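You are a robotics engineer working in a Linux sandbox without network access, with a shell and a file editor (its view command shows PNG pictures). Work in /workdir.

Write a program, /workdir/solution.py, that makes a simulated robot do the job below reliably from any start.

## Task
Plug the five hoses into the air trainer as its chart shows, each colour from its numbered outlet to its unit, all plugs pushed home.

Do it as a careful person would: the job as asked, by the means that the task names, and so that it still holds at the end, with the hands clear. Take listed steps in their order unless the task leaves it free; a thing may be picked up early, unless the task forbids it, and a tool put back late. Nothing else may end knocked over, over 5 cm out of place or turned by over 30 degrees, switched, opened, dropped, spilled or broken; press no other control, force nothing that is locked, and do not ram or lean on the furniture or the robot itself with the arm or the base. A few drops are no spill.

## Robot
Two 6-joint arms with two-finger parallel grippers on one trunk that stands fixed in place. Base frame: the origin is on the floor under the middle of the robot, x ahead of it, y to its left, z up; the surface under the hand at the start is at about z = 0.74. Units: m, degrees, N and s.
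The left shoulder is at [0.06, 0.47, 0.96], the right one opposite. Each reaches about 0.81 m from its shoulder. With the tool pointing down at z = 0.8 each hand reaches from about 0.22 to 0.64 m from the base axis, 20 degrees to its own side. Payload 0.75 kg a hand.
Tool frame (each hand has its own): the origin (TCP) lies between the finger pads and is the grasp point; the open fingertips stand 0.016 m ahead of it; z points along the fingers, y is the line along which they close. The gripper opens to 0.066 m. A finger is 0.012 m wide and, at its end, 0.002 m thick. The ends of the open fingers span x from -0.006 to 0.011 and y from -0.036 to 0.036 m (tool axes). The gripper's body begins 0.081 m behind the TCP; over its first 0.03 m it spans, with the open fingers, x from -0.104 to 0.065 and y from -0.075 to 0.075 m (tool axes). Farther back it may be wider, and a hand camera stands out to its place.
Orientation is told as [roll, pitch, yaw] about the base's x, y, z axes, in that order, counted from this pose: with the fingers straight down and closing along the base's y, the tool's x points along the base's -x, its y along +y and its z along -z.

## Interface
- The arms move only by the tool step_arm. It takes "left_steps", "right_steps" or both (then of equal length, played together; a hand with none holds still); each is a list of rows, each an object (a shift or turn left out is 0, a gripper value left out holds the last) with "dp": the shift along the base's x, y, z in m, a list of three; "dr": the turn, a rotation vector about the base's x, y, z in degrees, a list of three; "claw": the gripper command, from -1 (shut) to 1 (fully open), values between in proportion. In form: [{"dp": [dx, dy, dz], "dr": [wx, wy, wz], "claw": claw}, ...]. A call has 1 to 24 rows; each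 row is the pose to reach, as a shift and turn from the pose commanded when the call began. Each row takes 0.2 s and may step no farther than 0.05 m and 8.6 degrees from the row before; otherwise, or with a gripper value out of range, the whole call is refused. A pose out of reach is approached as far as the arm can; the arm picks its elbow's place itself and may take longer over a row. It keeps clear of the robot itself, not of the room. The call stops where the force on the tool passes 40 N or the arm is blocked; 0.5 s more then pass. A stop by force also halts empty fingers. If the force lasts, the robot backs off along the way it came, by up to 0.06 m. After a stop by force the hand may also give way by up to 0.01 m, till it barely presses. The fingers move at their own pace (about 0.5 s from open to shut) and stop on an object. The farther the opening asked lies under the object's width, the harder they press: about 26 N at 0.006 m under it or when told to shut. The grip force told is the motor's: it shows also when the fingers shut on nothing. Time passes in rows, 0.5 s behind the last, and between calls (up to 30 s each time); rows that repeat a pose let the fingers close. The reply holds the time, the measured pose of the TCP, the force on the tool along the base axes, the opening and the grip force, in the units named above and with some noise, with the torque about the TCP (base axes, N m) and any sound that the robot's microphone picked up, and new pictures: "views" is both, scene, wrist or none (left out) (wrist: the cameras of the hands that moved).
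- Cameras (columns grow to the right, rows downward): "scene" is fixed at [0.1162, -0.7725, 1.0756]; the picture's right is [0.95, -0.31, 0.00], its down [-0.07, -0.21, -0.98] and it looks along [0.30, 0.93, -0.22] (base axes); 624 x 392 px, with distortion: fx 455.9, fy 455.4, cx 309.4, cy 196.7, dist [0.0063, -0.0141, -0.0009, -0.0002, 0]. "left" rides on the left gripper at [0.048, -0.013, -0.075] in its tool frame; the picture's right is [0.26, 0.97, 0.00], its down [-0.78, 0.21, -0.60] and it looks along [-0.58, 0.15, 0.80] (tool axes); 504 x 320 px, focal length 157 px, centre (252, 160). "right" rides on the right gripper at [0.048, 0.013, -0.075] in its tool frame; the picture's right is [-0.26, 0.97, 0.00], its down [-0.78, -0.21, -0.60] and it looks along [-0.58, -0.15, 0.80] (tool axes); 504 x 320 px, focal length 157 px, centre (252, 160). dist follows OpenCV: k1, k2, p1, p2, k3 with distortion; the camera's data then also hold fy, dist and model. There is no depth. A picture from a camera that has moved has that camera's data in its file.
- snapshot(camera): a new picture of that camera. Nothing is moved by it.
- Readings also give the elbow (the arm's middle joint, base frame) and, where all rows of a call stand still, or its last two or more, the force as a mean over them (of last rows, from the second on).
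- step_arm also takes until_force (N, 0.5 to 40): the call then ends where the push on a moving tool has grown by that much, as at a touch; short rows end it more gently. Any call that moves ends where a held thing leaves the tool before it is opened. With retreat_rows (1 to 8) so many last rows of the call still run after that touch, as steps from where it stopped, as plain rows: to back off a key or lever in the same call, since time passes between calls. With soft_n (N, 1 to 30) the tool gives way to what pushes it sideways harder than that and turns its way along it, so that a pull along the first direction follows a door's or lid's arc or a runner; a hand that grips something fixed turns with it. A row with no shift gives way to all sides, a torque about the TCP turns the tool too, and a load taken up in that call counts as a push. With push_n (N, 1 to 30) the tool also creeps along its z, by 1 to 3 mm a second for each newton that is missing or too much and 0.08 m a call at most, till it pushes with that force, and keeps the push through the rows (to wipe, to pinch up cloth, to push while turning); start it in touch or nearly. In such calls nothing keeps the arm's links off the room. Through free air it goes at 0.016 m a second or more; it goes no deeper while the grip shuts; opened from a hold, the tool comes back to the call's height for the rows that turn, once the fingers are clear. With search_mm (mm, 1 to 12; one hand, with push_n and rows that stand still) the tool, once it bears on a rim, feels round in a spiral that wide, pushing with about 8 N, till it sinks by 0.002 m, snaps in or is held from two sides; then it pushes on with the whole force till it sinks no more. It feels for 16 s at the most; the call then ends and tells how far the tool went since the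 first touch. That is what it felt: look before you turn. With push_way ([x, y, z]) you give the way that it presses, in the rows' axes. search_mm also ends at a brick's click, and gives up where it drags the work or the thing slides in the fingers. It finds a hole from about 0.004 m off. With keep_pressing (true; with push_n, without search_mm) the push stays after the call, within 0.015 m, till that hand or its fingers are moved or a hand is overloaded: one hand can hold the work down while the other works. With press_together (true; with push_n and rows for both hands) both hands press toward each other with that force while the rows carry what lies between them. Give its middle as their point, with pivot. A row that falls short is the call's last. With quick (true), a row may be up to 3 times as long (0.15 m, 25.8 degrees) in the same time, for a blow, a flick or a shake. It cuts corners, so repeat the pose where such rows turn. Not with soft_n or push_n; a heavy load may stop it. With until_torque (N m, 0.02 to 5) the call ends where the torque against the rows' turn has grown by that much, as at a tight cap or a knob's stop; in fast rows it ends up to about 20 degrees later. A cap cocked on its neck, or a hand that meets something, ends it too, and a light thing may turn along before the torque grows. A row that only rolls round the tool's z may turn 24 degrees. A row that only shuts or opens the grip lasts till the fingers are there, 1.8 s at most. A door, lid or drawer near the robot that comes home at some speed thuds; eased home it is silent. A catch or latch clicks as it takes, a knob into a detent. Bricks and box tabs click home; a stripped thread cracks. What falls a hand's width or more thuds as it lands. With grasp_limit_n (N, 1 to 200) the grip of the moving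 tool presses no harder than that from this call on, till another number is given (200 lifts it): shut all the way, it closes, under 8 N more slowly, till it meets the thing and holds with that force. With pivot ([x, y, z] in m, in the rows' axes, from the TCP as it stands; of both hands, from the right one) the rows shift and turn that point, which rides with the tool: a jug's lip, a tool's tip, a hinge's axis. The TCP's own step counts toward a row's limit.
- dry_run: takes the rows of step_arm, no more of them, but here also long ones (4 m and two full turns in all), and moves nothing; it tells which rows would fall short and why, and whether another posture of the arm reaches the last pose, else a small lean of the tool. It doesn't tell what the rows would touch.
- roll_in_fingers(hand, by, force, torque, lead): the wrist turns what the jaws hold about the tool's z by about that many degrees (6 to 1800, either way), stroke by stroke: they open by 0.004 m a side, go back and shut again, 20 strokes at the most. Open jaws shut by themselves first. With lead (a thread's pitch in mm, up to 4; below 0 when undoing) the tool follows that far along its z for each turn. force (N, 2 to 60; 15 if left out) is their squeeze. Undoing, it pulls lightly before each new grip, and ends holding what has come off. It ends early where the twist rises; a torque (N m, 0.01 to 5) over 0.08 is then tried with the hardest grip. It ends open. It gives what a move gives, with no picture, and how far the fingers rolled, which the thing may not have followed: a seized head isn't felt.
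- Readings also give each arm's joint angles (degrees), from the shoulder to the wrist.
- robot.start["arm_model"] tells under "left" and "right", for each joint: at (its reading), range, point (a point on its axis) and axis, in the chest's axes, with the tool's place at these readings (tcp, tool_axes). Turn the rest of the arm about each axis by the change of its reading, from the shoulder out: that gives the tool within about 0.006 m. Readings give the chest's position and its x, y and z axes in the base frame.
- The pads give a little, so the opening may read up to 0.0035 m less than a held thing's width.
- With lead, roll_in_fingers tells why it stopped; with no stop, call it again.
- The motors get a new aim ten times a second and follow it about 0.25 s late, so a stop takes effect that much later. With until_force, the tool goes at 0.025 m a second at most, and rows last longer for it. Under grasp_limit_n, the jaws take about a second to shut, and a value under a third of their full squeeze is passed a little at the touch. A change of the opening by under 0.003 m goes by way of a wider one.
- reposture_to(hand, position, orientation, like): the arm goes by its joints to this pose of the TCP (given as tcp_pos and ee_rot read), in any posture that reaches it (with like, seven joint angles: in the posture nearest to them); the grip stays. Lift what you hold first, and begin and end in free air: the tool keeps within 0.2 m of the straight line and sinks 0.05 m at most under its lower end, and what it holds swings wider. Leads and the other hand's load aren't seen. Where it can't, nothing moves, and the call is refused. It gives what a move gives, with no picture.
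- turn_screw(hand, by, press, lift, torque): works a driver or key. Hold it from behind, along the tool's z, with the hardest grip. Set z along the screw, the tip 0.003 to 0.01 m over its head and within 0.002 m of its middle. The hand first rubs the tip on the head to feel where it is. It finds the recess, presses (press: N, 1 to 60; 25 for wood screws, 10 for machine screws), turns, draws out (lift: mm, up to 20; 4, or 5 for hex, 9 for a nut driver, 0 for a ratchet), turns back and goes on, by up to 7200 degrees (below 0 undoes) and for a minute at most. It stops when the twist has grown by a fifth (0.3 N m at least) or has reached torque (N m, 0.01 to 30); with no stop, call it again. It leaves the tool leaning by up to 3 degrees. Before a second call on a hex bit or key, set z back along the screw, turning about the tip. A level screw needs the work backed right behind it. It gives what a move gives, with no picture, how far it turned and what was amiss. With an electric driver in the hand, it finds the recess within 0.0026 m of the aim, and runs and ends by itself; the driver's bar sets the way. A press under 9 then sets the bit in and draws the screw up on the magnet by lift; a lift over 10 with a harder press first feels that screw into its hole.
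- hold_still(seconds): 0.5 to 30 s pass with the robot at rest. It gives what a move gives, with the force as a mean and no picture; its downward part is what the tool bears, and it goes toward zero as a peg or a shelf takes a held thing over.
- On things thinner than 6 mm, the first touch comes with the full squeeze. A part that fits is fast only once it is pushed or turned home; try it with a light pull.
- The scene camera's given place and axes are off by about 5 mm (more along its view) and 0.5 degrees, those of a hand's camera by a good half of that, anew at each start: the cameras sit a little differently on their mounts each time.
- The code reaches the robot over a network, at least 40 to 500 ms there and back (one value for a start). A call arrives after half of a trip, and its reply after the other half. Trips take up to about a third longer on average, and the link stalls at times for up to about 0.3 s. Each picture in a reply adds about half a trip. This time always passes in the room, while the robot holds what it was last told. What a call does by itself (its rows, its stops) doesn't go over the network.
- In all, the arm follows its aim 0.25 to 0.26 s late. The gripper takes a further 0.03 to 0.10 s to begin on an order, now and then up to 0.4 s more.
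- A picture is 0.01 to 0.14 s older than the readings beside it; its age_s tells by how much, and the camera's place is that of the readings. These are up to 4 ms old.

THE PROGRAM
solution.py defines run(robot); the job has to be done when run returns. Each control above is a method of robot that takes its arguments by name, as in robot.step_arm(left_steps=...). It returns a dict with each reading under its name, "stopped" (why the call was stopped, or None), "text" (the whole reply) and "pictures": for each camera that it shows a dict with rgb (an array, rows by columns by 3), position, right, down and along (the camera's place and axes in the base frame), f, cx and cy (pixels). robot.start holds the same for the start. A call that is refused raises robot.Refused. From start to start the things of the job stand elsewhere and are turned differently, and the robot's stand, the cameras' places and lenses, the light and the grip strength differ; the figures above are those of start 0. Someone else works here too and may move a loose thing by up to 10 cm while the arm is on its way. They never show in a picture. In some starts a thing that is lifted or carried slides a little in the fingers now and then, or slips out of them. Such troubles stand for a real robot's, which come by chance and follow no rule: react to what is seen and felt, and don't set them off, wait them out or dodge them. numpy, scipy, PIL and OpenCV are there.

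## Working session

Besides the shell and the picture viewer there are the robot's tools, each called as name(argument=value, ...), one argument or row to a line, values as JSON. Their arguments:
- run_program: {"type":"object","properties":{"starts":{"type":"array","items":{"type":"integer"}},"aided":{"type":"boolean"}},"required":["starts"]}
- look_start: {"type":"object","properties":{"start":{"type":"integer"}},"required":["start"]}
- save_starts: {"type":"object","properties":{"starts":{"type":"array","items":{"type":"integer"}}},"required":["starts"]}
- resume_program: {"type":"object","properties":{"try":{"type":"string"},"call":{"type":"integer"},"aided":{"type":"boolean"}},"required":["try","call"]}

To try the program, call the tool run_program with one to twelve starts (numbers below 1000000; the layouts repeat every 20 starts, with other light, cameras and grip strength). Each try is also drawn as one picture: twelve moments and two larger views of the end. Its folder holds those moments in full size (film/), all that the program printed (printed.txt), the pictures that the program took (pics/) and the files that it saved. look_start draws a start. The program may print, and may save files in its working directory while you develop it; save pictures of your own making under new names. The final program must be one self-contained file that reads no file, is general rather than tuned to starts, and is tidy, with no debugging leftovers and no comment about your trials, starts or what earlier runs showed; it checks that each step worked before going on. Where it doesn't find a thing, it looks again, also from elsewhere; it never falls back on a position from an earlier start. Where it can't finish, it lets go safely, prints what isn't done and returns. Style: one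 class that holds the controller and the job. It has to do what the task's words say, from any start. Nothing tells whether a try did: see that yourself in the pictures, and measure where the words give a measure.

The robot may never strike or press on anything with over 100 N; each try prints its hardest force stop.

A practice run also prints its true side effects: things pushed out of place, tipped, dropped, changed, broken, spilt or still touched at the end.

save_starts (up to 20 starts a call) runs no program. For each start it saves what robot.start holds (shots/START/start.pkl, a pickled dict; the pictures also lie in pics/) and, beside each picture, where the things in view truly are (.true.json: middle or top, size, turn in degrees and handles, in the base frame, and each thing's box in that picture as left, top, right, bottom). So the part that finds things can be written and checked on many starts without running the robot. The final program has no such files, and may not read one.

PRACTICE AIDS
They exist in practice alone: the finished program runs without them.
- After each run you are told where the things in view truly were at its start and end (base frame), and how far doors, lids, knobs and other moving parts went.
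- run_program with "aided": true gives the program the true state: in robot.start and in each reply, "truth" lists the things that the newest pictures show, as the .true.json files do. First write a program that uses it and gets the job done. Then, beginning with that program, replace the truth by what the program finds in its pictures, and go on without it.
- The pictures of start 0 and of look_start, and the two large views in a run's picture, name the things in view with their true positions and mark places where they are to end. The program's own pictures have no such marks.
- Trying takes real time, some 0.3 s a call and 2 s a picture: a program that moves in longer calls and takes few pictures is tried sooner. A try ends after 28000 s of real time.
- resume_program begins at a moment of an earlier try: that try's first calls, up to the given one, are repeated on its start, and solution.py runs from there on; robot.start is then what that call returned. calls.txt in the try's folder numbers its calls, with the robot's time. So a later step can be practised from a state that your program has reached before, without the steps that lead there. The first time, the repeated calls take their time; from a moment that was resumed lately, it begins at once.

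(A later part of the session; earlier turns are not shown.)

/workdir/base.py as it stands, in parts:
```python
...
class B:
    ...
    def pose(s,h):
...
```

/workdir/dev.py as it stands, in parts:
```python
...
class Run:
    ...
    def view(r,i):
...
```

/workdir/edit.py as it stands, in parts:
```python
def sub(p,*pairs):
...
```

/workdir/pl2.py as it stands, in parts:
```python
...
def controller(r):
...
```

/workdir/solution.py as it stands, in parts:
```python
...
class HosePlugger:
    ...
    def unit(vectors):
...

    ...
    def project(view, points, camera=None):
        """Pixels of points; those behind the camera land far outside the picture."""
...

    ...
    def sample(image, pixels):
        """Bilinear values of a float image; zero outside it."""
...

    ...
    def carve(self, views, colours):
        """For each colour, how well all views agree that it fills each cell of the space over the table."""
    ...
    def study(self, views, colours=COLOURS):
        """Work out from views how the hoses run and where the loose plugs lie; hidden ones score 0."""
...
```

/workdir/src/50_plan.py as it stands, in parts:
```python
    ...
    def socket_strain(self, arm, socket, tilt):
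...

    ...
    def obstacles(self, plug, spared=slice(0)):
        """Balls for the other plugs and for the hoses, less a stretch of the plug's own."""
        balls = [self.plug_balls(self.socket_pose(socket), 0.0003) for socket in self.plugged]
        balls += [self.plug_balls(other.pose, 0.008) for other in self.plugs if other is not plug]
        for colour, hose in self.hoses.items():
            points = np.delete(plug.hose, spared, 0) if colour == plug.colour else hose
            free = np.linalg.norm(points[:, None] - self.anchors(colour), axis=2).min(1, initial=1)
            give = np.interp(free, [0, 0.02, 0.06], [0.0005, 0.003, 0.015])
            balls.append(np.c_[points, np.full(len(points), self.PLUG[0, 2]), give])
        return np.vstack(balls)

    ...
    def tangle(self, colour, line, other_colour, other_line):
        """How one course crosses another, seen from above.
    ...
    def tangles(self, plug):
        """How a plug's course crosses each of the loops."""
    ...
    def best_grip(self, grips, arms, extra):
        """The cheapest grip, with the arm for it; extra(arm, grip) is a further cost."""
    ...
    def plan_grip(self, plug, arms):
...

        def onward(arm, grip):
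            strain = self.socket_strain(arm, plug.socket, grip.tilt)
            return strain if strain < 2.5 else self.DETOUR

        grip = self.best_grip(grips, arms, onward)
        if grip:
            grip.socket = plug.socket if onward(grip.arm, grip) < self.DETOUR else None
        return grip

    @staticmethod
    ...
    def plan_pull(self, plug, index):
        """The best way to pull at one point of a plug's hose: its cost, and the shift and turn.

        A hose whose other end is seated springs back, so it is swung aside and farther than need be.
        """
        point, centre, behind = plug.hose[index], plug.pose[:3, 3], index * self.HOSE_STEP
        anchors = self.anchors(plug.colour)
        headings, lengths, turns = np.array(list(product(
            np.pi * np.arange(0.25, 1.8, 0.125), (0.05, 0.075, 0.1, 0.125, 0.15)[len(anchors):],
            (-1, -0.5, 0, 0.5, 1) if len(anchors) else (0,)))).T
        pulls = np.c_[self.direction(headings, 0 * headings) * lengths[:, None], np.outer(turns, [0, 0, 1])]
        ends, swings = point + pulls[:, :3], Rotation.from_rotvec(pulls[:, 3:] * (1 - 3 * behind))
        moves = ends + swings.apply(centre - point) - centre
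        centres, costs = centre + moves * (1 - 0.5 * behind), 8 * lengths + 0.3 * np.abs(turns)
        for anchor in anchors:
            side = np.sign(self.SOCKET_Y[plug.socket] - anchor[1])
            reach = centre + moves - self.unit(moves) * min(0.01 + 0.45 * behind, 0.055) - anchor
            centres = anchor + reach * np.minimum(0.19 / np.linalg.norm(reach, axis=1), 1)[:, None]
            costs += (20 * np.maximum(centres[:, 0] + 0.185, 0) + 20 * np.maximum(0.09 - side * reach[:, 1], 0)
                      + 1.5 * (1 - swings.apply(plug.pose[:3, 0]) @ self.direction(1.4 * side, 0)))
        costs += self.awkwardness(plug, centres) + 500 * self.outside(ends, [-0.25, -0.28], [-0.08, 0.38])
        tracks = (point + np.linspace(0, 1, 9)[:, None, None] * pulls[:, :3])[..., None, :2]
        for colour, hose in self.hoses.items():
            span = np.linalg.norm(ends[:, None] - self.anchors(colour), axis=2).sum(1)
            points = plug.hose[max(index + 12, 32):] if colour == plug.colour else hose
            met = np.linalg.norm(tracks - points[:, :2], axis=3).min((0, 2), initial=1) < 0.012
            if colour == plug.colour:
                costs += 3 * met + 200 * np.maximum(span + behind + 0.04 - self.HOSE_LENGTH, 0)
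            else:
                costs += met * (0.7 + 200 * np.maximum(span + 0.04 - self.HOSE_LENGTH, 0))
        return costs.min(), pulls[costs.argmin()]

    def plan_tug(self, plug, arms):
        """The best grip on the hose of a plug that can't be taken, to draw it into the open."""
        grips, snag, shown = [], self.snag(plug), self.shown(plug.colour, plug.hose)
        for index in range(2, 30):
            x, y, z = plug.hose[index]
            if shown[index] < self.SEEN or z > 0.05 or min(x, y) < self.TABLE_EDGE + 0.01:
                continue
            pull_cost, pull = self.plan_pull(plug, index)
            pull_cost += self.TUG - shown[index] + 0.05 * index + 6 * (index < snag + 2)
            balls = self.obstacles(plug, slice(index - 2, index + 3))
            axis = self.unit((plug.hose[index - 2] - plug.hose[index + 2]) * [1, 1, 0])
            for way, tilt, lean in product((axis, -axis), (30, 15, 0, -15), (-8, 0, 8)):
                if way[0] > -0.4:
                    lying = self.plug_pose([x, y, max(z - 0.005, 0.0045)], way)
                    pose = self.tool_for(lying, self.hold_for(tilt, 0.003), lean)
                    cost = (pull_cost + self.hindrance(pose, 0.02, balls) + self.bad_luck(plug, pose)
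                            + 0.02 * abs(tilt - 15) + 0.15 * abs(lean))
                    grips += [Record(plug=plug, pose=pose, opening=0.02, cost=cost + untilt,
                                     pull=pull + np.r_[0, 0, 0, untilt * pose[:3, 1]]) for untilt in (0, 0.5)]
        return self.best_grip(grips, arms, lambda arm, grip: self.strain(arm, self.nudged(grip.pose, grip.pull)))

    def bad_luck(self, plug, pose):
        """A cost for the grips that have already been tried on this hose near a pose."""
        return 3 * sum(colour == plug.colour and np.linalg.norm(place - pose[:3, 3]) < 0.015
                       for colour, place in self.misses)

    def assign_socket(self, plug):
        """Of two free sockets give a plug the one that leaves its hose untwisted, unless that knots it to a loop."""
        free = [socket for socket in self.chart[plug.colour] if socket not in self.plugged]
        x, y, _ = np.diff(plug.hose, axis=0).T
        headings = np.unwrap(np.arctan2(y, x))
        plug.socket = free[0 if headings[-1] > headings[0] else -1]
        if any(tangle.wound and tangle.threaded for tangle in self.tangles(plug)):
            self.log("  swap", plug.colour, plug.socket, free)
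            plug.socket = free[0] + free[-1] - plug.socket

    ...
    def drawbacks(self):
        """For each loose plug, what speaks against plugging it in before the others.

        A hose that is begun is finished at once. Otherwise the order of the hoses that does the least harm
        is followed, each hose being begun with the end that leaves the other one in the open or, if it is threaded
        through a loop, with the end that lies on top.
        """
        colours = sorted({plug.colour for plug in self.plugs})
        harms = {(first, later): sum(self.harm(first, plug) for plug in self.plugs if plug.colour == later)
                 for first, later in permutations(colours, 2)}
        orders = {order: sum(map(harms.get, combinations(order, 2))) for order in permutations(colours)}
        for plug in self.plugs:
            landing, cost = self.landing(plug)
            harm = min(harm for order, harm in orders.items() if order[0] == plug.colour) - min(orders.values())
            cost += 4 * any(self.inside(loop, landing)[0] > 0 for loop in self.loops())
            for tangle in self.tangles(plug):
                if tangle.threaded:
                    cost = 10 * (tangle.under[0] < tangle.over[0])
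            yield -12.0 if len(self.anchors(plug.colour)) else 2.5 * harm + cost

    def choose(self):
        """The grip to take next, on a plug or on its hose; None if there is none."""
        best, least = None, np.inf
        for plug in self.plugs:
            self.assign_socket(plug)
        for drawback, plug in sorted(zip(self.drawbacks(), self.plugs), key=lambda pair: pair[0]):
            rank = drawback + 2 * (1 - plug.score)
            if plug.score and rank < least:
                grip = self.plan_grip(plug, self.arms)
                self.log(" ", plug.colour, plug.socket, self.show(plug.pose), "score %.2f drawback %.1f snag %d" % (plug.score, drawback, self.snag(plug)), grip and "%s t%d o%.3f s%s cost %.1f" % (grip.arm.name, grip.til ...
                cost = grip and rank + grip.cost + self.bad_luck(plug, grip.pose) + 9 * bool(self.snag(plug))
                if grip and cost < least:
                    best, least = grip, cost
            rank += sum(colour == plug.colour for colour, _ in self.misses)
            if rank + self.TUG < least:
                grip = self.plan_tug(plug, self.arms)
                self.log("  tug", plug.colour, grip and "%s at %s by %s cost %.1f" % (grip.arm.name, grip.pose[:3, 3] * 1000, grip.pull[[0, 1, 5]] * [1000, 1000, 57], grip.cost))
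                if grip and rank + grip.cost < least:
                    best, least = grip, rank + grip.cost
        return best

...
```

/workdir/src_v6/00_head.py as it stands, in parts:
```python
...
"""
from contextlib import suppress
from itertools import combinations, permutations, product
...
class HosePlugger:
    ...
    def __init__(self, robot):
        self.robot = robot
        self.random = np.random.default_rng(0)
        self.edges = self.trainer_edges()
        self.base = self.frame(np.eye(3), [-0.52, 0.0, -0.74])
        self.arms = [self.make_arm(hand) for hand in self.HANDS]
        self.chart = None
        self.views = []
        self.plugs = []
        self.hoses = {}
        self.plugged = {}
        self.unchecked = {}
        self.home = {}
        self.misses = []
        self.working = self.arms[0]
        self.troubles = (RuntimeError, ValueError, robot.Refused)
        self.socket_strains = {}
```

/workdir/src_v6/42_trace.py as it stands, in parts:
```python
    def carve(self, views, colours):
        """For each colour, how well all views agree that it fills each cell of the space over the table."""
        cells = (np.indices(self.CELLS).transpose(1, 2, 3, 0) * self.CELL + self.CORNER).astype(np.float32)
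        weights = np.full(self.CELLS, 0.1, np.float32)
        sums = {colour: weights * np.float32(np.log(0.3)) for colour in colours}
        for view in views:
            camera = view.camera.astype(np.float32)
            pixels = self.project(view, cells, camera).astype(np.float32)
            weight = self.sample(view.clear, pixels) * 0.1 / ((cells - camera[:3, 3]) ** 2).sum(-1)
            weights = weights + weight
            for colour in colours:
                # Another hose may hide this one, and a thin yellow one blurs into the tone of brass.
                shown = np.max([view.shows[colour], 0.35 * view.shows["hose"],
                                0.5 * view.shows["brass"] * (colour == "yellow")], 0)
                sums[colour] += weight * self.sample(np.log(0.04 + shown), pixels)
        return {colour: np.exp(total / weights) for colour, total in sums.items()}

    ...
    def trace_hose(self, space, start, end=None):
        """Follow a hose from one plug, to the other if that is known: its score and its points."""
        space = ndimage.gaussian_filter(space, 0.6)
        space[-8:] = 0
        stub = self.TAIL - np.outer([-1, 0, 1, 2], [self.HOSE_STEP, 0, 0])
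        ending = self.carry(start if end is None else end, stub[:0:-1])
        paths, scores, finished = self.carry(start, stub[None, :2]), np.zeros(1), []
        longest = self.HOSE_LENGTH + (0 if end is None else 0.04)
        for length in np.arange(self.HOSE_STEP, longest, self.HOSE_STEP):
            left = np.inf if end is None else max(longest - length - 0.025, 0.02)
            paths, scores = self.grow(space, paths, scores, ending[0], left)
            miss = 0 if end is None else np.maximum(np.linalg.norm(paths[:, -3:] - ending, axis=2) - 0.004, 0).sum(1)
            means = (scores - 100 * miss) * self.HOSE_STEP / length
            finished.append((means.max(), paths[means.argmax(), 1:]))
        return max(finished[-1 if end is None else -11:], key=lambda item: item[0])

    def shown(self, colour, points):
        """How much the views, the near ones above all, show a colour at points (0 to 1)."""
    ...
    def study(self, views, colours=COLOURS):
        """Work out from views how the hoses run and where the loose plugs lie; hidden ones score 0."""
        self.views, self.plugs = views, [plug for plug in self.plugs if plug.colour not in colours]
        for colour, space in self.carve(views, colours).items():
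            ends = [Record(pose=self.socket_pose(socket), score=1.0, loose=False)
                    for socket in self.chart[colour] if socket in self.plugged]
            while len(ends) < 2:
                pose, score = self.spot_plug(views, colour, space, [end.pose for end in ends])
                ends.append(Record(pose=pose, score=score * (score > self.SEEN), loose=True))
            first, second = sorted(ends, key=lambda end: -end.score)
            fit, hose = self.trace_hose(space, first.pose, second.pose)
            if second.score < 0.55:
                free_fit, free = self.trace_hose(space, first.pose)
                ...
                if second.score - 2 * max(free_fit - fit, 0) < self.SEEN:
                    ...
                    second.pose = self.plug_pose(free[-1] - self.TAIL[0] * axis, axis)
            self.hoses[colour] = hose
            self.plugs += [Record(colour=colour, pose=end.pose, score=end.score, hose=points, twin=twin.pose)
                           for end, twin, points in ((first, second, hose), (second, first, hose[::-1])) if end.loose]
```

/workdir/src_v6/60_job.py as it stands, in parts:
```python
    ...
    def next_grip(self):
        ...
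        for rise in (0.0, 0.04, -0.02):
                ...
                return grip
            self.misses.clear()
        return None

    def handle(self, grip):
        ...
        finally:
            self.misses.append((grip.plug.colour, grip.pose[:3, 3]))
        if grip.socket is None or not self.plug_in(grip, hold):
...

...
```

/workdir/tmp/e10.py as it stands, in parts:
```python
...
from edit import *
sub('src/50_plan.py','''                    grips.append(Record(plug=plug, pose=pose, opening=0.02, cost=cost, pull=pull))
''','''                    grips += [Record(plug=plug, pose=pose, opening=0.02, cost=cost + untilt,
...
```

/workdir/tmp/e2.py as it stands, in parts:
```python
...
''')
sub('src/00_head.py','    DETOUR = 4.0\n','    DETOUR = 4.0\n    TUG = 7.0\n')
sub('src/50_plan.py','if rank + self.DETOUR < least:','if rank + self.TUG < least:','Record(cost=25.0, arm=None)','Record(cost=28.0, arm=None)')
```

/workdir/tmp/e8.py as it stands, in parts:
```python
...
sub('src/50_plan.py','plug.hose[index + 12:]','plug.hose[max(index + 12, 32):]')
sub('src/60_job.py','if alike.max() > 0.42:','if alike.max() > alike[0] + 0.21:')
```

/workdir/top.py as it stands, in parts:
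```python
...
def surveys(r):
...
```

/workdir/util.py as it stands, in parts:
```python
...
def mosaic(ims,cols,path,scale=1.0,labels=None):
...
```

View /workdir/tmp/m.png

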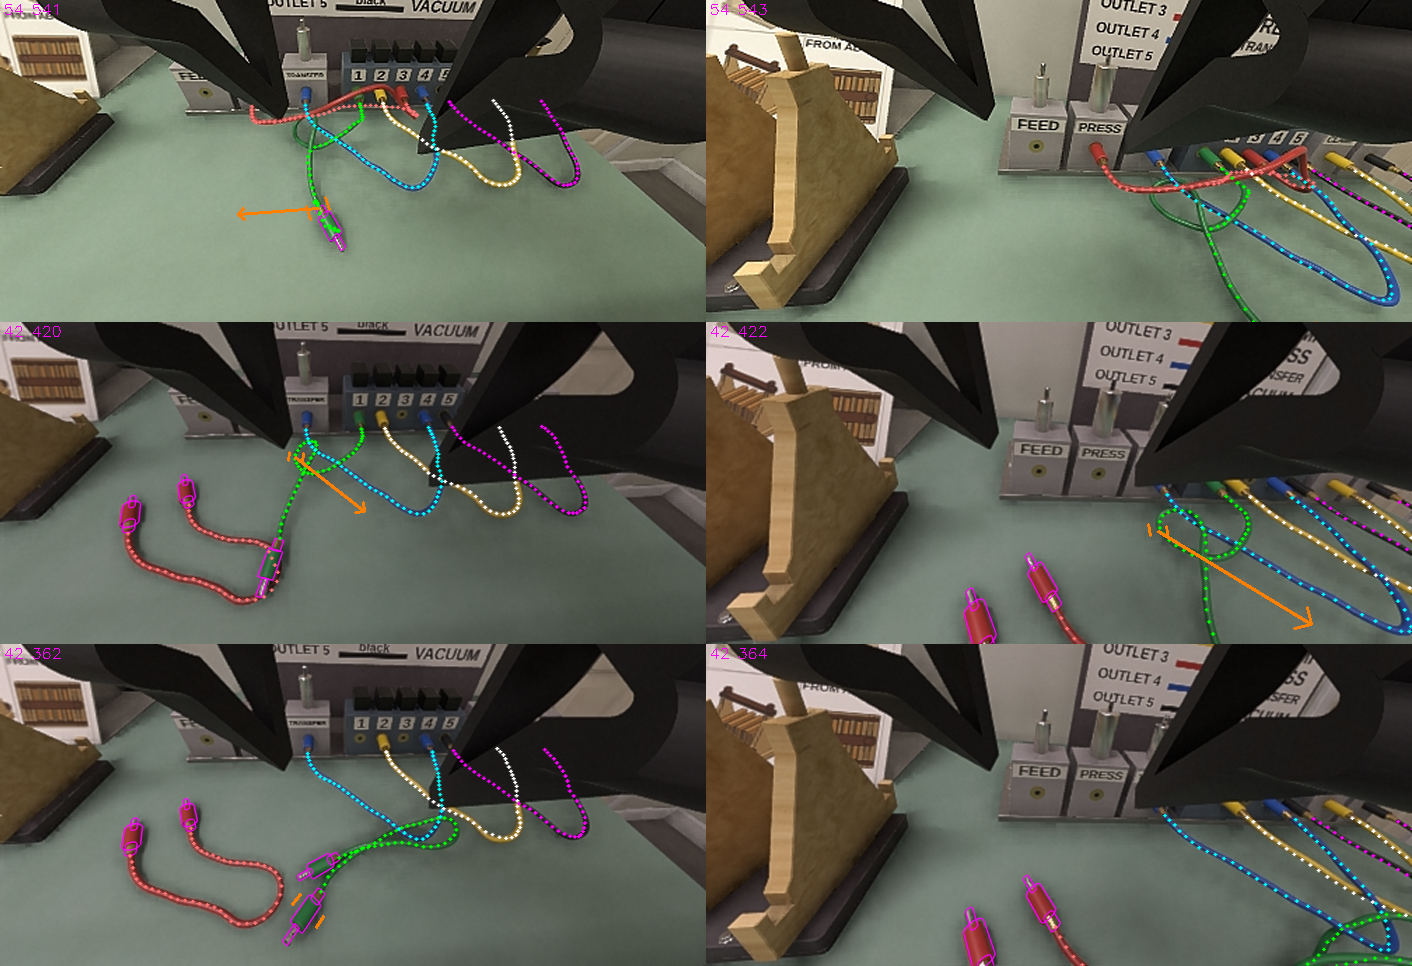

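```bash
cd /workdir && cat edit.py && cat > /tmp/e1.py <<'E'
import sys;sys.path.insert(0,'/workdir')
from edit import sub
sub('src/42_trace.py','''            self.hoses[colour] = hose
            self.plugs += [Record(colour=colour, pose=end.pose, score=end.score, hose=points, twin=twin.pose)
                           for end, twin, points in ((first, second, hose), (second, first, hose[::-1])) if end.loose]
''','''            self.hoses[colour], shown = hose, self.shown(colour, hose)
            seen = shown >= 0.6 * np.percentile(shown, 70)
            self.plugs += [Record(colour=colour, pose=end.pose, score=end.score, twin=twin.pose,
                                  hose=hose[::way], seen=seen[::way])
                           for end, twin, way in ((first, second, 1), (second, first, -1)) if end.loose]
''')
sub('src/50_plan.py','''            points = np.delete(plug.hose, spared, 0) if colour == plug.colour else hose
''','''            points = own if colour == plug.colour else hose
''','''        for colour, hose in self.hoses.items():
            points = own''','''        own = np.delete(plug.hose, spared, 0)[np.delete(plug.seen, spared)]
        for colour, hose in self.hoses.items():
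            points = own''',
'''        x, y, _ = np.diff(plug.hose, axis=0).T
        headings = np.unwrap(np.arctan2(y, x))
        plug.socket = free[0 if headings[-1] > headings[0] else -1]
''','''        enclosed = cv2.contourArea(plug.hose[plug.seen, :2].astype(np.float32), oriented=True)
        plug.socket = free[0 if enclosed > 0 else -1]
''',
'''            if shown[index] < self.SEEN or z > 0.05 or''','''            if shown[index] * plug.seen[index] < self.SEEN or z > 0.05 or''',
'''        def onward(arm, grip):
            strain = self.socket_strain(arm, plug.socket, grip.tilt)
            return strain if strain < 2.5 else self.DETOUR

        grip = self.best_grip(grips, arms, onward)
        if grip:
            grip.socket = plug.socket if onward(grip.arm, grip) < self.DETOUR else None
''','''        def onward(arm, grip):
            strain = self.socket_strain(arm, plug.socket, grip.tilt)
            return strain if strain < detour - 1.5 else detour

        detour = self.DETOUR + np.clip(len(self.tried[plug.colour]) - 1, 0, 3)
        grip = self.best_grip(grips, arms, onward)
        if grip:
            grip.socket = plug.socket if onward(grip.arm, grip) < detour else None
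''',
'''        A hose whose other end is seated springs back, so it is swung aside and farther than need be.
''','''        A hose whose other end is seated springs back, so it is swung about its bend and farther than need be.
''',
'''        for anchor in anchors:
            side = np.sign''','''        tracks = (point + np.linspace(0, 1, 9)[:, None, None] * pulls[:, :3])[..., None, :2]
        for anchor in anchors:
            radii = np.linalg.norm(tracks - plug.hose[len(plug.hose) // 2, :2], axis=3)[..., 0] + 0.01
            costs += 10 * np.maximum(0.7 - radii.min(0) / radii[0], 0)
            side = np.sign''',
'''        tracks = (point + np.linspace(0, 1, 9)[:, None, None] * pulls[:, :3])[..., None, :2]
        for colour, hose''','''        for earlier in self.tried[plug.colour]:
            if earlier.pull is not None:
                costs += 4 * np.maximum(self.unit(pulls[:, :3]) @ self.unit(earlier.pull[:3]) - 0.7, 0)
        for colour, hose''',
'''        return 3 * sum(colour == plug.colour and np.linalg.norm(place - pose[:3, 3]) < 0.015
                       for colour, place in self.misses)
''','''        return 3 * sum(np.linalg.norm((grip.pose - pose)[:3, 3]) < 0.015 for grip in self.tried[plug.colour])
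''',
'''            for tangle in self.tangles(plug):
                if tangle.threaded:
                    cost = 10 * (tangle.under[0] < tangle.over[0])
''','''            for tangle in self.tangles(plug):
                if tangle.threaded:
                    harm, cost = -2, 10 * (tangle.under[0] < tangle.over[0])
''',
'''        A hose that is begun is finished at once. Otherwise the order of the hoses that does the least harm
        is followed, each hose being begun with the end that leaves the other one in the open or, if it is threaded
        through a loop, with the end that lies on top.
''','''        A hose that is begun is finished at once. One that is threaded through a loop comes next, beginning with
        the end that lies on top. Otherwise the order of the hoses that does the least harm is followed, each
        hose being begun with the end that leaves the other one in the open.
''',
'''            rank += sum(colour == plug.colour for colour, _ in self.misses)
''','''            rank += len(self.tried[plug.colour])
''')
sub('src/00_head.py','''        self.misses = []
''','''        self.tried = defaultdict(list)
''','from contextlib import','from collections import defaultdict\nfrom contextlib import')
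sub('src/60_job.py','self.misses.clear()','self.tried.clear()','''self.misses.append((grip.plug.colour, grip.pose[:3, 3]))''','''self.tried[grip.plug.colour].append(grip)''')
E
python /tmp/e1.py && ./build.sh && grep -n misses solution.py; V=1 python pl2.py 022 43:506 51:432:1 51:590:1 54:553:1 54:380:1 42:432:1 40:522:1 57:322 | cut -c1-200
```

```text
def sub(p,*pairs):
    p='/workdir/'+p;t=open(p).read()
    for a,b in zip(pairs[::2],pairs[1::2]):
        assert t.count(a)==1,(p,t.count(a),a);t=t.replace(a,b)
    open(p,'w').write(t)
def method(name,text):
    "replace a method (with decorators) anywhere in src"
    import glob,re
    for p in glob.glob('/workdir/src/*.py'):
        t=open(p).read();m=re.search(r'(    @\w+\n)?    def %s\(.*?(?=\n\n    (def|@|#)|\n*\Z)'%name,t,re.S)
        if m:
            open(p,'w').write((t[:m.start()]+text.strip('\n')+t[m.end():]).replace('\n\n\n\n','\n\n'));return
    raise KeyError(name)
     red 1 (-206 217 8 h27) score 0.87 drawback 1.7 snag 0 left t33 o0.030 s1 cost 0.3
43:506 3.4s 0.1s ('red', 1, 'left', 'cost 0.3', 1, '(-206 217 8 h27)', False)
     green 0 (-23 165 9 h29) score 0.63 drawback -12.0 snag 0 None
     tug green left at [-96.78 150.06  18.43] by [-88.39  88.39  57.  ] cost 10.4
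51:432:1 4.3s 0.6s ('green', 0, 'left', 'cost 10.4', 'tug', '(-23 165 9 h29)', array([-0.09,  0.09,  1.  ]))
     green 0 (-23 182 8 h23) score 0.81 drawback -12.0 snag 0 left t33 o0.021 s0 cost 11.3
     tug green left at [-100.31  174.62   16.67] by [-115.48   47.84   57.  ] cost 9.7
51:590:1 4.4s 0.7s ('green', 0, 'left', 'cost 9.7', 'tug', '(-23 182 8 h23)', array([-0.12,  0.05,  1.  ]))
     green 0 (-185 121 8 h-150) score 0.91 drawback -12.0 snag 0 left t20 o0.030 sNone cost 15.8
     tug green left at [-195.41  126.82   54.38] by [  0. 100. -57.] cost 9.4
54:553:1 2.8s 0.6s ('green', 0, 'left', 'cost 9.4', 'tug', '(-185 121 8 h-150)', array([ 0. ,  0.1, -1. ]))
     swap green 0 [0, 3]
     swap green 3 [0, 3]
     green 3 (-196 162 9 h146) score 0.93 drawback -5.0 snag 0 left t20 o0.030 s3 cost 1.0
54:380:1 5.1s 0.2s ('green', 3, 'left', 'cost 1.0', 3, '(-196 162 9 h146)', False)
     swap green 0 [0]
     green 0 (-190 181 10 h163) score 0.94 drawback -12.0 snag 20 left t33 o0.030 s0 cost 12.6
     tug green left at [-61.87 168.5   29.86] by [-88.39 -88.39   0.  ] cost 11.1
42:432:1 4.3s 0.7s ('green', 0, 'left', 'cost 11.1', 'tug', '(-190 181 10 h163)', array([-0.09, -0.09,  0.  ]))
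     red 1 (-143 110 9 h60) score 0.65 drawback -12.0 snag 0 left t33 o0.030 s1 cost 12.5
     tug red right at [-162.82   14.7    22.14] by [-75.    0.   28.5] cost 7.5
40:522:1 2.7s 0.8s ('red', 1, 'right', 'cost 7.5', 'tug', '(-143 110 9 h60)', array([-0.07,  0.  ,  0.5 ]))
     doubt black (-61 -142 9 h23) 0.53 fit 0.33 free 0.42 [-0.3  -0.31  0.03]
     black 7 (-61 -142 9 h23) score 0.53 drawback -12.0 snag 0 right t33 o0.030 s7 cost 13.4
     tug black right at [-117.62 -190.5    16.67] by [-125.    0.   57.] cost 8.3
     blue 2 (-122 65 12 h-103) score 0.59 drawback -5.0 snag 0 left t26 o0.030 s2 cost 1.0
57:322 6.4s 0.9s ('blue', 2, 'left', 'cost 1.0', 2, '(-122 65 12 h-103)', False)
```

View /workdir/tmp/m.png

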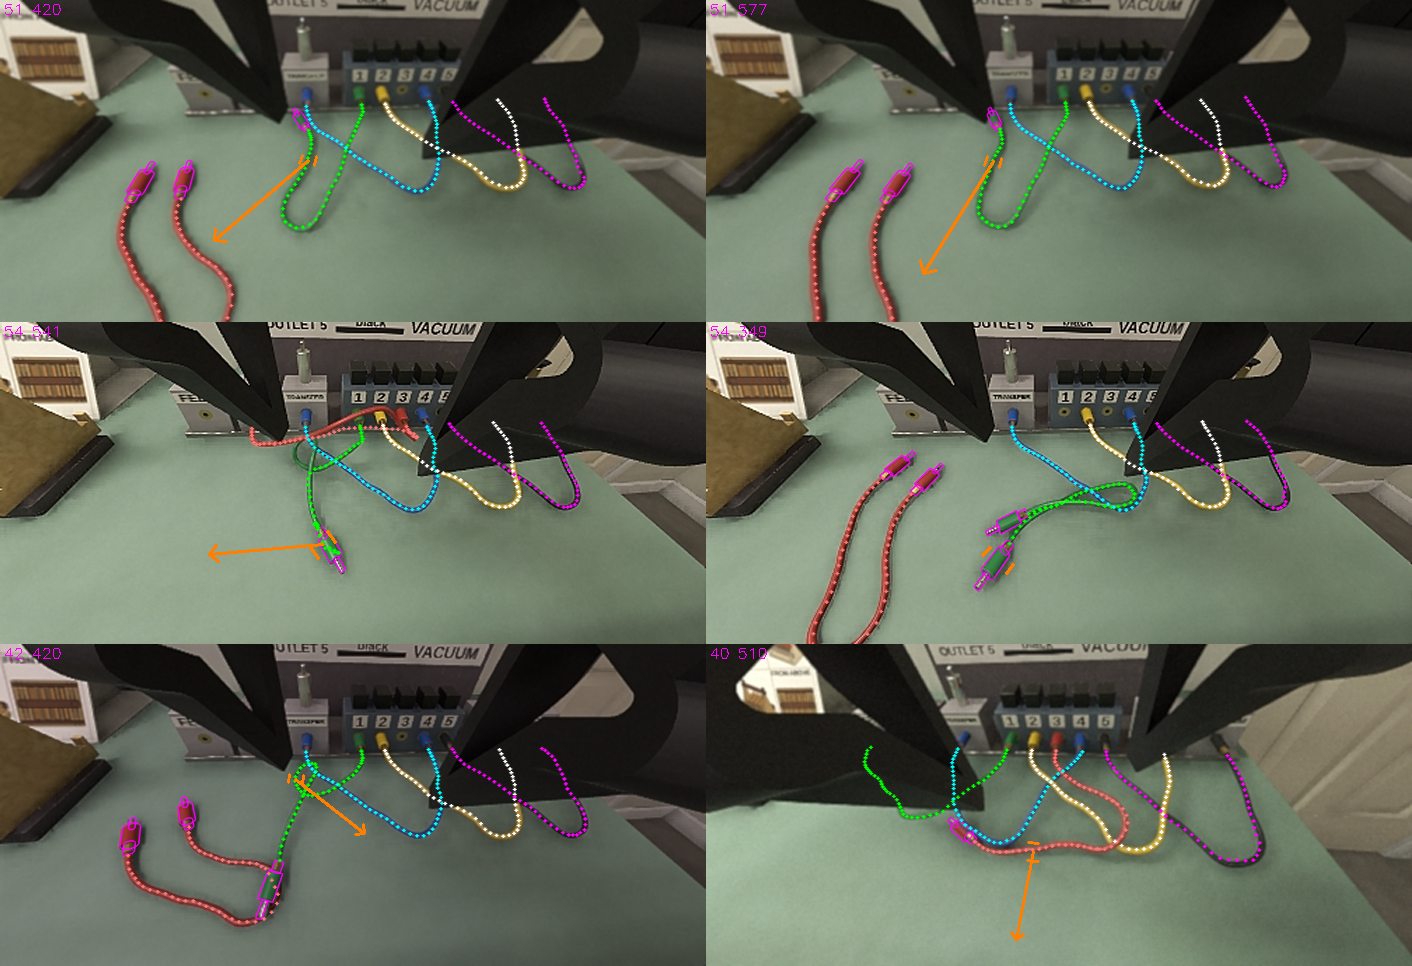

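```bash
cd /workdir && cat > /tmp/e2.py <<'E'
import sys;sys.path.insert(0,'/workdir')
from edit import sub
sub('src/42_trace.py','''            means = (scores - 100 * miss) * self.HOSE_STEP / length
''','''            means = (scores - 100 * miss) * self.HOSE_STEP / max(length, 0.45 * length + 0.5 * self.HOSE_LENGTH)
''','else -11:]','else -24:]')
sub('src/50_plan.py','harm, cost = -2,','harm, cost = -1,')
E
python /tmp/e2.py && ./build.sh && V=1 python pl2.py 022 43:506:1 54:553:1 54:585:1 54:642:1 57:322 | cut -c1-200; sh dv.sh 022_start54 670 790 150 | grep -vE "push|  at "; cat db.sh
```

```text
     red 1 (-206 217 8 h27) score 0.87 drawback 1.7 snag 0 left t33 o0.030 s1 cost 0.3
43:506:1 3.6s 0.1s ('red', 1, 'left', 'cost 0.3', 1, '(-206 217 8 h27)', False)
     green 0 (-185 121 8 h-150) score 0.91 drawback -12.0 snag 0 left t20 o0.030 sNone cost 15.8
     tug green left at [-195.41  126.82   54.38] by [  0. 100. -57.] cost 9.4
54:553:1 2.9s 0.6s ('green', 0, 'left', 'cost 9.4', 'tug', '(-185 121 8 h-150)', array([ 0. ,  0.1, -1. ]))
     green 0 (-185 121 8 h-150) score 0.92 drawback -12.0 snag 0 left t20 o0.030 sNone cost 16.3
     tug green left at [-201.22  114.22   51.94] by [ 28.7   69.29 -57.  ] cost 10.5
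54:585:1 2.6s 0.4s ('green', 0, 'left', 'cost 10.5', 'tug', '(-185 121 8 h-150)', array([ 0.03,  0.07, -1.  ]))
     green 0 (-185 121 9 h-151) score 0.91 drawback -12.0 snag 0 left t20 o0.030 sNone cost 16.7
     tug green left at [-195.83  120.47   53.84] by [  0.  75. -57.] cost 10.0
54:642:1 3.1s 0.5s ('green', 0, 'left', 'cost 10.0', 'tug', '(-185 121 9 h-151)', array([ 0.  ,  0.07, -1.  ]))
     doubt black (-61 -142 9 h23) 0.53 fit 0.33 free 0.42 [-0.3  -0.31  0.03]
     black 7 (-61 -142 9 h23) score 0.53 drawback -12.0 snag 0 right t33 o0.030 s7 cost 13.4
     tug black right at [-117.62 -190.5    16.67] by [-125.    0.   57.] cost 8.3
57:322 6.4s 0.7s ('black', 7, 'right', 'cost 8.3', 'tug', '(-61 -142 9 h23)', array([-0.12,  0.  ,  1.  ]))
671 survey {9: 'black', 7: 'black', 8: 'yellow', 4: 'yellow', 6: 'blue', 2: 'blue', 5: 'red', 1: 'red', 3: 'green'} 1
671   green 0 (-185.4 121.0 7.7 h-151 p1) score 0.90 drawback -12.0 snag 0 left t20 o0.030 sNone cost 16.6
671   tug green left at [-156.5   123.47   43.06] by [-28.7   69.29 -57.  ] cost 9.1
671 TAKE green 0 tug left
675   grip 0 0.02 [-0.05  0.05  0.    0.   -0.   -1.  ] cost 8.8 [-148.15  127.41   38.5 ]
683   closed 0.0
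683 TROUBLE the fingers stand 0.0000 m apart and have no proper hold
702 survey {9: 'black', 7: 'black', 8: 'yellow', 4: 'yellow', 6: 'blue', 2: 'blue', 5: 'red', 1: 'red', 3: 'green'} 1
702   green 0 (-185.8 120.3 8.1 h-152 p-3) score 0.91 drawback -12.0 snag 0 left t20 o0.025 sNone cost 14.8
702   tug green left at [-198.8   111.32   33.17] by [ 28.7   69.29 -57.  ] cost 10.2
702 TAKE green 0 None left
705 not located
705 again (-187.0 119.1 9.4 h-153 p-2) 0.85
705 refined (-186.7 120.5 7.6 h-155 p-1) true(-187.2 119.8 8.0 h25 p-2)
705   grip 20 0.03 None cost 16.6 [-182.95  122.18   19.65]
712   closed 0.0135
716 lay (-140.0 121.0 11.5 h8 p0)
738 survey {9: 'black', 7: 'black', 8: 'yellow', 4: 'yellow', 6: 'blue', 2: 'blue', 5: 'red', 1: 'red', 3: 'green'} 1
738   green 0 (-136.0 80.4 8.6 h-47 p-5) score 0.65 drawback -12.0 snag 0 left t33 o0.030 s0 cost 13.7
738 TAKE green 0 0 left
741 again (-135.3 79.0 7.8 h-45 p2) 0.77
741 refined (-136.2 81.6 7.5 h-46 p-1) true(-136.4 80.4 8.0 h133 p0)
741   grip 33 0.03 0 cost 2.1 [-142.98   84.55   18.73]
747   closed 0.0133
754 hold 0.0133 (-37.6 303.8 47.6 h-0 p-0) (-37.7 303.7 47.9 h-2 p-0) true(-37.0 304.1 48.0 h180 p1)
756   aimed (8, 0) [-2.38  0.27  0.48] [-2.2 -1.   0.9]
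769 seat 0 green 0.64 (-13.1 301.2 48.0 h3 p0) true(-13.0 301.9 48.0 h3 p0)
769 PUSH AGAIN 0 0.012876253981606281
787 seat 0 green 0.66 (-12.8 301.6 48.0 h3 p0) true(-12.0 301.9 48.0 h3 p0)
789 seat 0 green 0.64 (-13.1 301.3 47.9 h3 p0) true(-12.0 301.9 48.0 h3 p0)
789 PUSH AGAIN 0 0.012904359911395834
python db.py $1 0 $2 & sleep 3; python db.py $1 1 $2; wait
```

View /workdir/tmp/m.png

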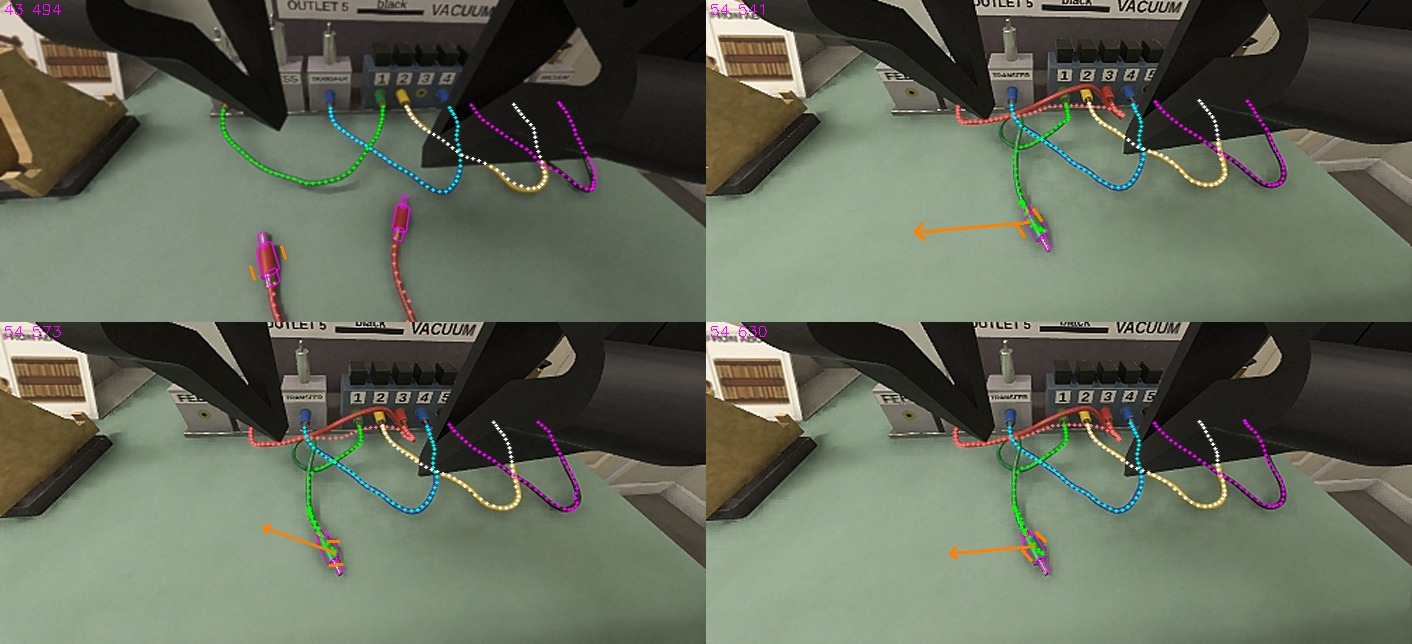

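```bash
cd /workdir && cat > /tmp/t.py <<'E'
import sys;sys.path.insert(0,'/workdir')
from pl2 import *
import solution,builtins
np.set_printoptions(precision=2,linewidth=220,suppress=True)
r=Run('022_start54');s=controller(r);I=[x for x in surveys(r) if x[0]<=553][-1];V=[r.view(i) for i in I];s.plugged=V[0].plugged
def mx(*a,**k):
    if len(a)==1 and isinstance(a[0],list) and len(a[0])==24: print([(len(p),round(float(m),2)) for m,p in a[0]])
    return builtins.max(*a,**k)
solution.max=mx
s.study(V,['green']);h=s.hoses['green'];sp=ndimage.gaussian_filter(s.carve(V,['green'])['green'],.6) if 'ndimage' in globals() else solution.ndimage.gaussian_filter(s.carve(V,['green'])['green'],.6)
f=solution.ndimage.map_coordinates(sp,((h-s.CORNER)/s.CELL).T,order=1)
print((h*1000).round().astype(int).T);print(f);print(s.shown('green',h))
for v in V: print(v.camera[:3,3],''.join('%d'%min(9,int(10*x)) if c>.5 else '.' for x,c in zip(s.sample(v.shows['green'],s.project(v,h)),s.sample(v.clear,s.project(v,h)))))
E
python /tmp/t.py
```

```text
[[ -34  -41  -49  -56  -64  -71  -76  -80  -84  -87  -90  -93  -96  -99 -100 -101 -105 -112 -119 -125 -131 -137 -144 -151 -157 -164 -171 -177 -184 -188 -192 -195 -197 -199 -200 -199 -195 -188 -181 -176 -172 -169 -167
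  -164 -161 -158]
 [  72   72   72   72   72   74   80   86   92   97  104  111  117  124  131  138  144  146  146  144  144  143  141  138  136  134  132  129  126  120  116  113  112  113  116  121  127  130  132  136  136  135  134
   135  135  135]
 [  48   48   48   48   50   52   53   53   51   47   45   43   40   38   36   34   33   31   28   23   19   16   13   11    8    5    2    3    3    7   12   18   25   32   39   45   47   48   47   43   37   30   23
    16    9    2]]
[0.37 0.57 0.5  0.48 0.54 0.39 0.47 0.5  0.62 0.77 0.78 0.7  0.77 0.81 0.76 0.73 0.72 0.47 0.47 0.68 0.69 0.69 0.74 0.75 0.7  0.3  0.24 0.89 0.95 0.98 0.98 0.9  0.7  0.36 0.35 0.37 0.34 0.11 0.26 0.24 0.25 0.29 0.31
 0.42 0.67 0.51]
[0.45 0.73 0.5  0.71 0.63 0.48 0.62 0.66 0.75 0.89 0.88 0.8  0.83 0.87 0.88 0.81 0.85 0.58 0.56 0.84 0.89 0.84 0.86 0.86 0.75 0.3  0.24 0.81 0.81 0.82 0.83 0.83 0.83 0.51 0.52 0.53 0.53 0.04 0.45 0.35 0.41 0.45 0.46
 0.47 0.74 0.5 ]
[-0.15  0.1   0.29] 698900999999999897599.........................
[-0.28  0.12  0.27] 8999979989845799946799998509999999999086789988
[-0.22  0.32  0.21] 550892299999999999999999......................
[-0.19  0.35  0.31] 3999800199978999999...........................
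[-0.15 -0.05  0.27] 380398876999999781299999......................
[-0.27 -0.05  0.26] 35987894............98899069999990000000000092
[-0.21 -0.25  0.21] 130797112889996560189.........................
[-0.18 -0.31  0.31] 1630043247....................................
```

```bash
cd /workdir && cat > /tmp/e3.py <<'E'
import sys;sys.path.insert(0,'/workdir')
from edit import sub
sub('src/42_trace.py','''        cells = (np.indices(self.CELLS).transpose(1, 2, 3, 0) * self.CELL + self.CORNER).astype(np.float32)
''','','self.project(view, cells, camera)','self.project(view, self.cells, camera)','((cells - camera','((self.cells - camera',
'''        space[-8:] = 0
''','''        space[-8:] = 0
        for pose in [start] if end is None else [start, end]:
            space[np.linalg.norm(self.cells - pose[:3, 3], axis=3) < 0.013] = 0
''',
'''            self.hoses[colour], shown = hose, self.shown(colour, hose)
            seen = shown >= 0.6 * np.percentile(shown, 70)
''','''            found = ndimage.map_coordinates(space, ((hose - self.CORNER) / self.CELL).T, order=1)
            evidence = np.minimum(found, self.shown(colour, hose))
            self.hoses[colour], seen = hose, evidence >= 0.55 * np.percentile(evidence, 70)
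''')
sub('src/00_head.py','''        self.base = self''','''        self.cells = (np.indices(self.CELLS).transpose(1, 2, 3, 0) * self.CELL + self.CORNER).astype(np.float32)
        self.base = self''')
E
python /tmp/e3.py && ./build.sh && V=1 python pl2.py 022 54:553:1 54:585:1 54:738:1 42:463:1 42:432 57:322 | cut -c1-200; cat pl3.py cr3.py
```

```text
     swap green 0 [0]
     green 0 (-185 121 8 h-150) score 0.91 drawback -12.0 snag 19 left t20 o0.030 sNone cost 4.2
     tug green left at [-145.98  140.16   18.59] by [-53.03  53.03 -57.  ] cost 14.5
54:553:1 2.7s 0.6s ('green', 0, 'left', 'cost 4.2', None, '(-185 121 8 h-150)', False)
     green 0 (-185 121 8 h-150) score 0.92 drawback -12.0 snag 0 left t20 o0.030 sNone cost 15.9
     tug green left at [-194.5   114.49   31.26] by [ 28.7   69.29 -57.  ] cost 10.2
54:585:1 2.3s 0.3s ('green', 0, 'left', 'cost 10.2', 'tug', '(-185 121 8 h-150)', array([ 0.03,  0.07, -1.  ]))
     swap green 0 [0]
     green 0 (-136 80 9 h-48) score 0.64 drawback -12.0 snag 21 left t33 o0.030 s0 cost 2.2
     tug green left at [-159.74  108.51   16.67] by [-70.71  70.71  57.  ] cost 14.7
54:738:1 2.6s 0.6s ('green', 0, 'left', 'cost 2.2', 0, '(-136 80 9 h-48)', False)
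     green 0 (-221 -15 8 h-114) score 0.91 drawback -12.0 snag 0 left t33 o0.030 s0 cost 0.3
42:463:1 4.0s 0.1s ('green', 0, 'left', 'cost 0.3', 0, '(-221 -15 8 h-114)', False)
     swap green 0 [0]
     green 0 (-190 180 10 h162) score 0.94 drawback -12.0 snag 20 left t33 o0.030 s0 cost 12.6
     tug green left at [-61.87 168.5   29.86] by [-88.39 -88.39   0.  ] cost 11.1
42:432 4.0s 0.7s ('green', 0, 'left', 'cost 11.1', 'tug', '(-190 180 10 h162)', array([-0.09, -0.09,  0.  ]))
     doubt black (-61 -142 9 h23) 0.53 fit 0.33 free 0.42 [-0.3  -0.31  0.03]
     black 7 (-61 -142 9 h23) score 0.53 drawback -12.0 snag 0 right t33 o0.030 s7 cost 13.4
     tug black right at [-117.62 -190.5    16.67] by [-125.    0.   57.] cost 8.3
57:322 6.3s 0.7s ('black', 7, 'right', 'cost 8.3', 'tug', '(-61 -142 9 h23)', array([-0.12,  0.  ,  1.  ]))
"all surveys of runs: detection error, lengths, plan"
from pl2 import *
for n in sys.argv[1:]:
    n,*lim=n.split(':');r=Run(n);s=controller(r);out=[];Ln=[];last=None
    for I in surveys(r)[:int(lim[0]) if lim else 99]:
        if r.views[I[0]]['plugged']==last and not lim: continue
        V=[r.view(i) for i in I];s.plugged=last=V[0].plugged;s.study(V);g=s.choose();T=truths(r,I);Ln+=[len(h)-1 for h in s.hoses.values()]
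        bad=['%s(%.2f d%.0f)'%(p.colour,p.score,d) for p in s.plugs for d in [min([np.linalg.norm(p.pose[:3,3]+.002*p.pose[:3,0]-t[1]) for t in T if t[0]==p.colour],default=1)*1000] if d>7 or p.score<.3]
        out.append('%d:%s%s'%(I[0],g and '%s%d%s %.1f'%(g.plug.colour,g.plug.socket,'-TUG' if g.pull is not None else '-relay' if g.socket is None else '',g.cost),' !'+','.join(bad) if bad else ''))
    print(n,np.percentile(Ln,[5,25,50,75,95])*7.5,'; '.join(out),flush=True)
"cr3.py RUN_startN[:call] ...: tangles at every survey"
from pl2 import *
from itertools import permutations
for d in sys.argv[1:]:
    d,*k=d.split(':');r=Run(d);s=controller(r);s.log=lambda *a,**k:print(*a,end=";") if "swap" in a[0] else 0;last=None
    for I in surveys(r):
        pl=r.views[I[0]]['plugged']
        if k and not int(k[0])<=I[0]<=int(k[-1])+12: continue
        s.plugged=pl;s.study([r.view(i) for i in I]);out=[]
        for p in s.plugs: s.assign_socket(p)
        for p in s.plugs:
            for c,t in zip([c for c in s.hoses if len(s.anchors(c))==2],s.tangles(p)):
                if t.over or t.under or t.wound: out.append('%s%d/%s%s o%s u%s'%(p.colour[:3],p.socket,c[:3],' WOUND'*int(t.wound),','.join(map(str,t.over)),','.join(map(str,t.under))))
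        P={p.colour:p for p in s.plugs}
        for a,b in permutations(P.values(),2):
            t=s.tangle(*s.course(a,1),*s.course(b,2))
            if t.threaded: out.append('%s<%s %s'%(a.colour[:3],b.colour[:3],'BAD' if t.wound else 'ok'))
        print(d[9:],I[0],len(pl),'; '.join(out),flush=True)
```

View /workdir/tmp/m.png

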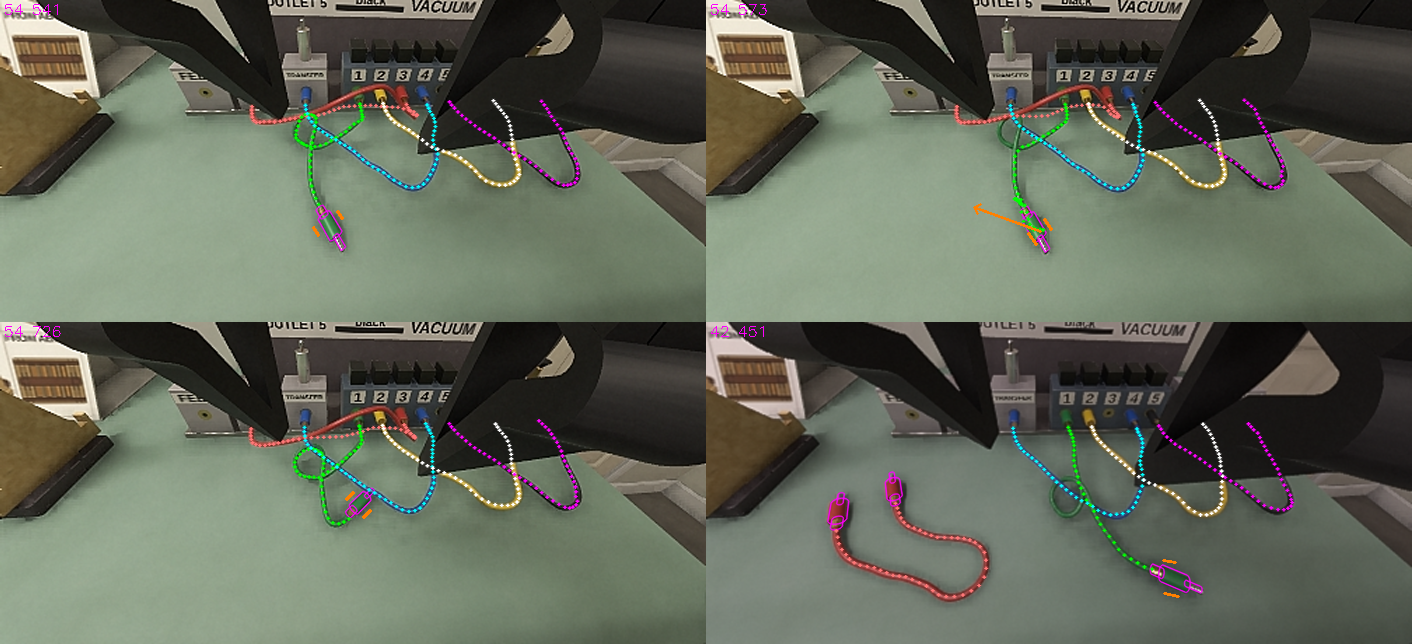

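```bash
cd /workdir && cat > endp.py <<'E'
"endp.py RUN_startN... : last hand-camera overview of each try"
from det2 import *
ims=[];L=[]
for d in sys.argv[1:]:
    f=sorted(os.listdir('runs/'+d+'/film'));print(d,f[-4:])
E
python endp.py 022_start42; ls runs/022_start42 runs/022_start42/pics | head -20; python - <<'E'
import cv2,os
d='/workdir/runs/022_start42/film/'
for f in sorted(os.listdir(d))[-3:]: print(f,cv2.imread(d+f).shape)
E
```

```text
022_start42 ['08_720s.png', '09_889s.png', '10_1040s.png', '11_1173s.png']
runs/022_start42:
calls.pkl
calls.txt
dev.txt
film
film.png
log.pkl
pics
printed.txt
solution.py

runs/022_start42/pics:
000_left.json
000_left.png
000_right.json
000_right.png
000_scene.json
000_scene.png
002_left.json
002_left.png
09_889s.png (400, 640, 3)
10_1040s.png (400, 640, 3)
11_1173s.png (400, 640, 3)
```

```bash
cd /workdir && python - <<'E'
import cv2,numpy as np
im=cv2.imread('runs/022_start42/film.png');print(im.shape)
E
cat > endp.py <<'E'
"endp.py RUN start... : last survey overview (view 1) of each try"
from pl2 import *
ims=[];L=[]
for n in sys.argv[2:]:
    r=Run(sys.argv[1]+'_start'+n);controller(r);K=[k for k in r.views if len(r.views[k]['plugged'])>=8 and r.views[k]['hand']=='left' and r.views[k]['camera'][2,3]>.2 and r.views[k]['camera'][1,3]<.2 and r.views[k]['camera'][0,3]>-.2]
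    k=K[-1];im=r.view(k).image[::-1,::-1].astype(np.uint8);ims.append(cv2.resize(im[170:320,100:420],None,fx=2.2,fy=2.2,interpolation=cv2.INTER_CUBIC));L.append('%s %d n%d'%(n,k,len(r.views[k]['plugged'])))
mosaic(ims,2,'tmp/m.png',1,L)
E
python endp.py 022 42 44 50 53 57 54
```

```text
(1000, 1280, 3)
```

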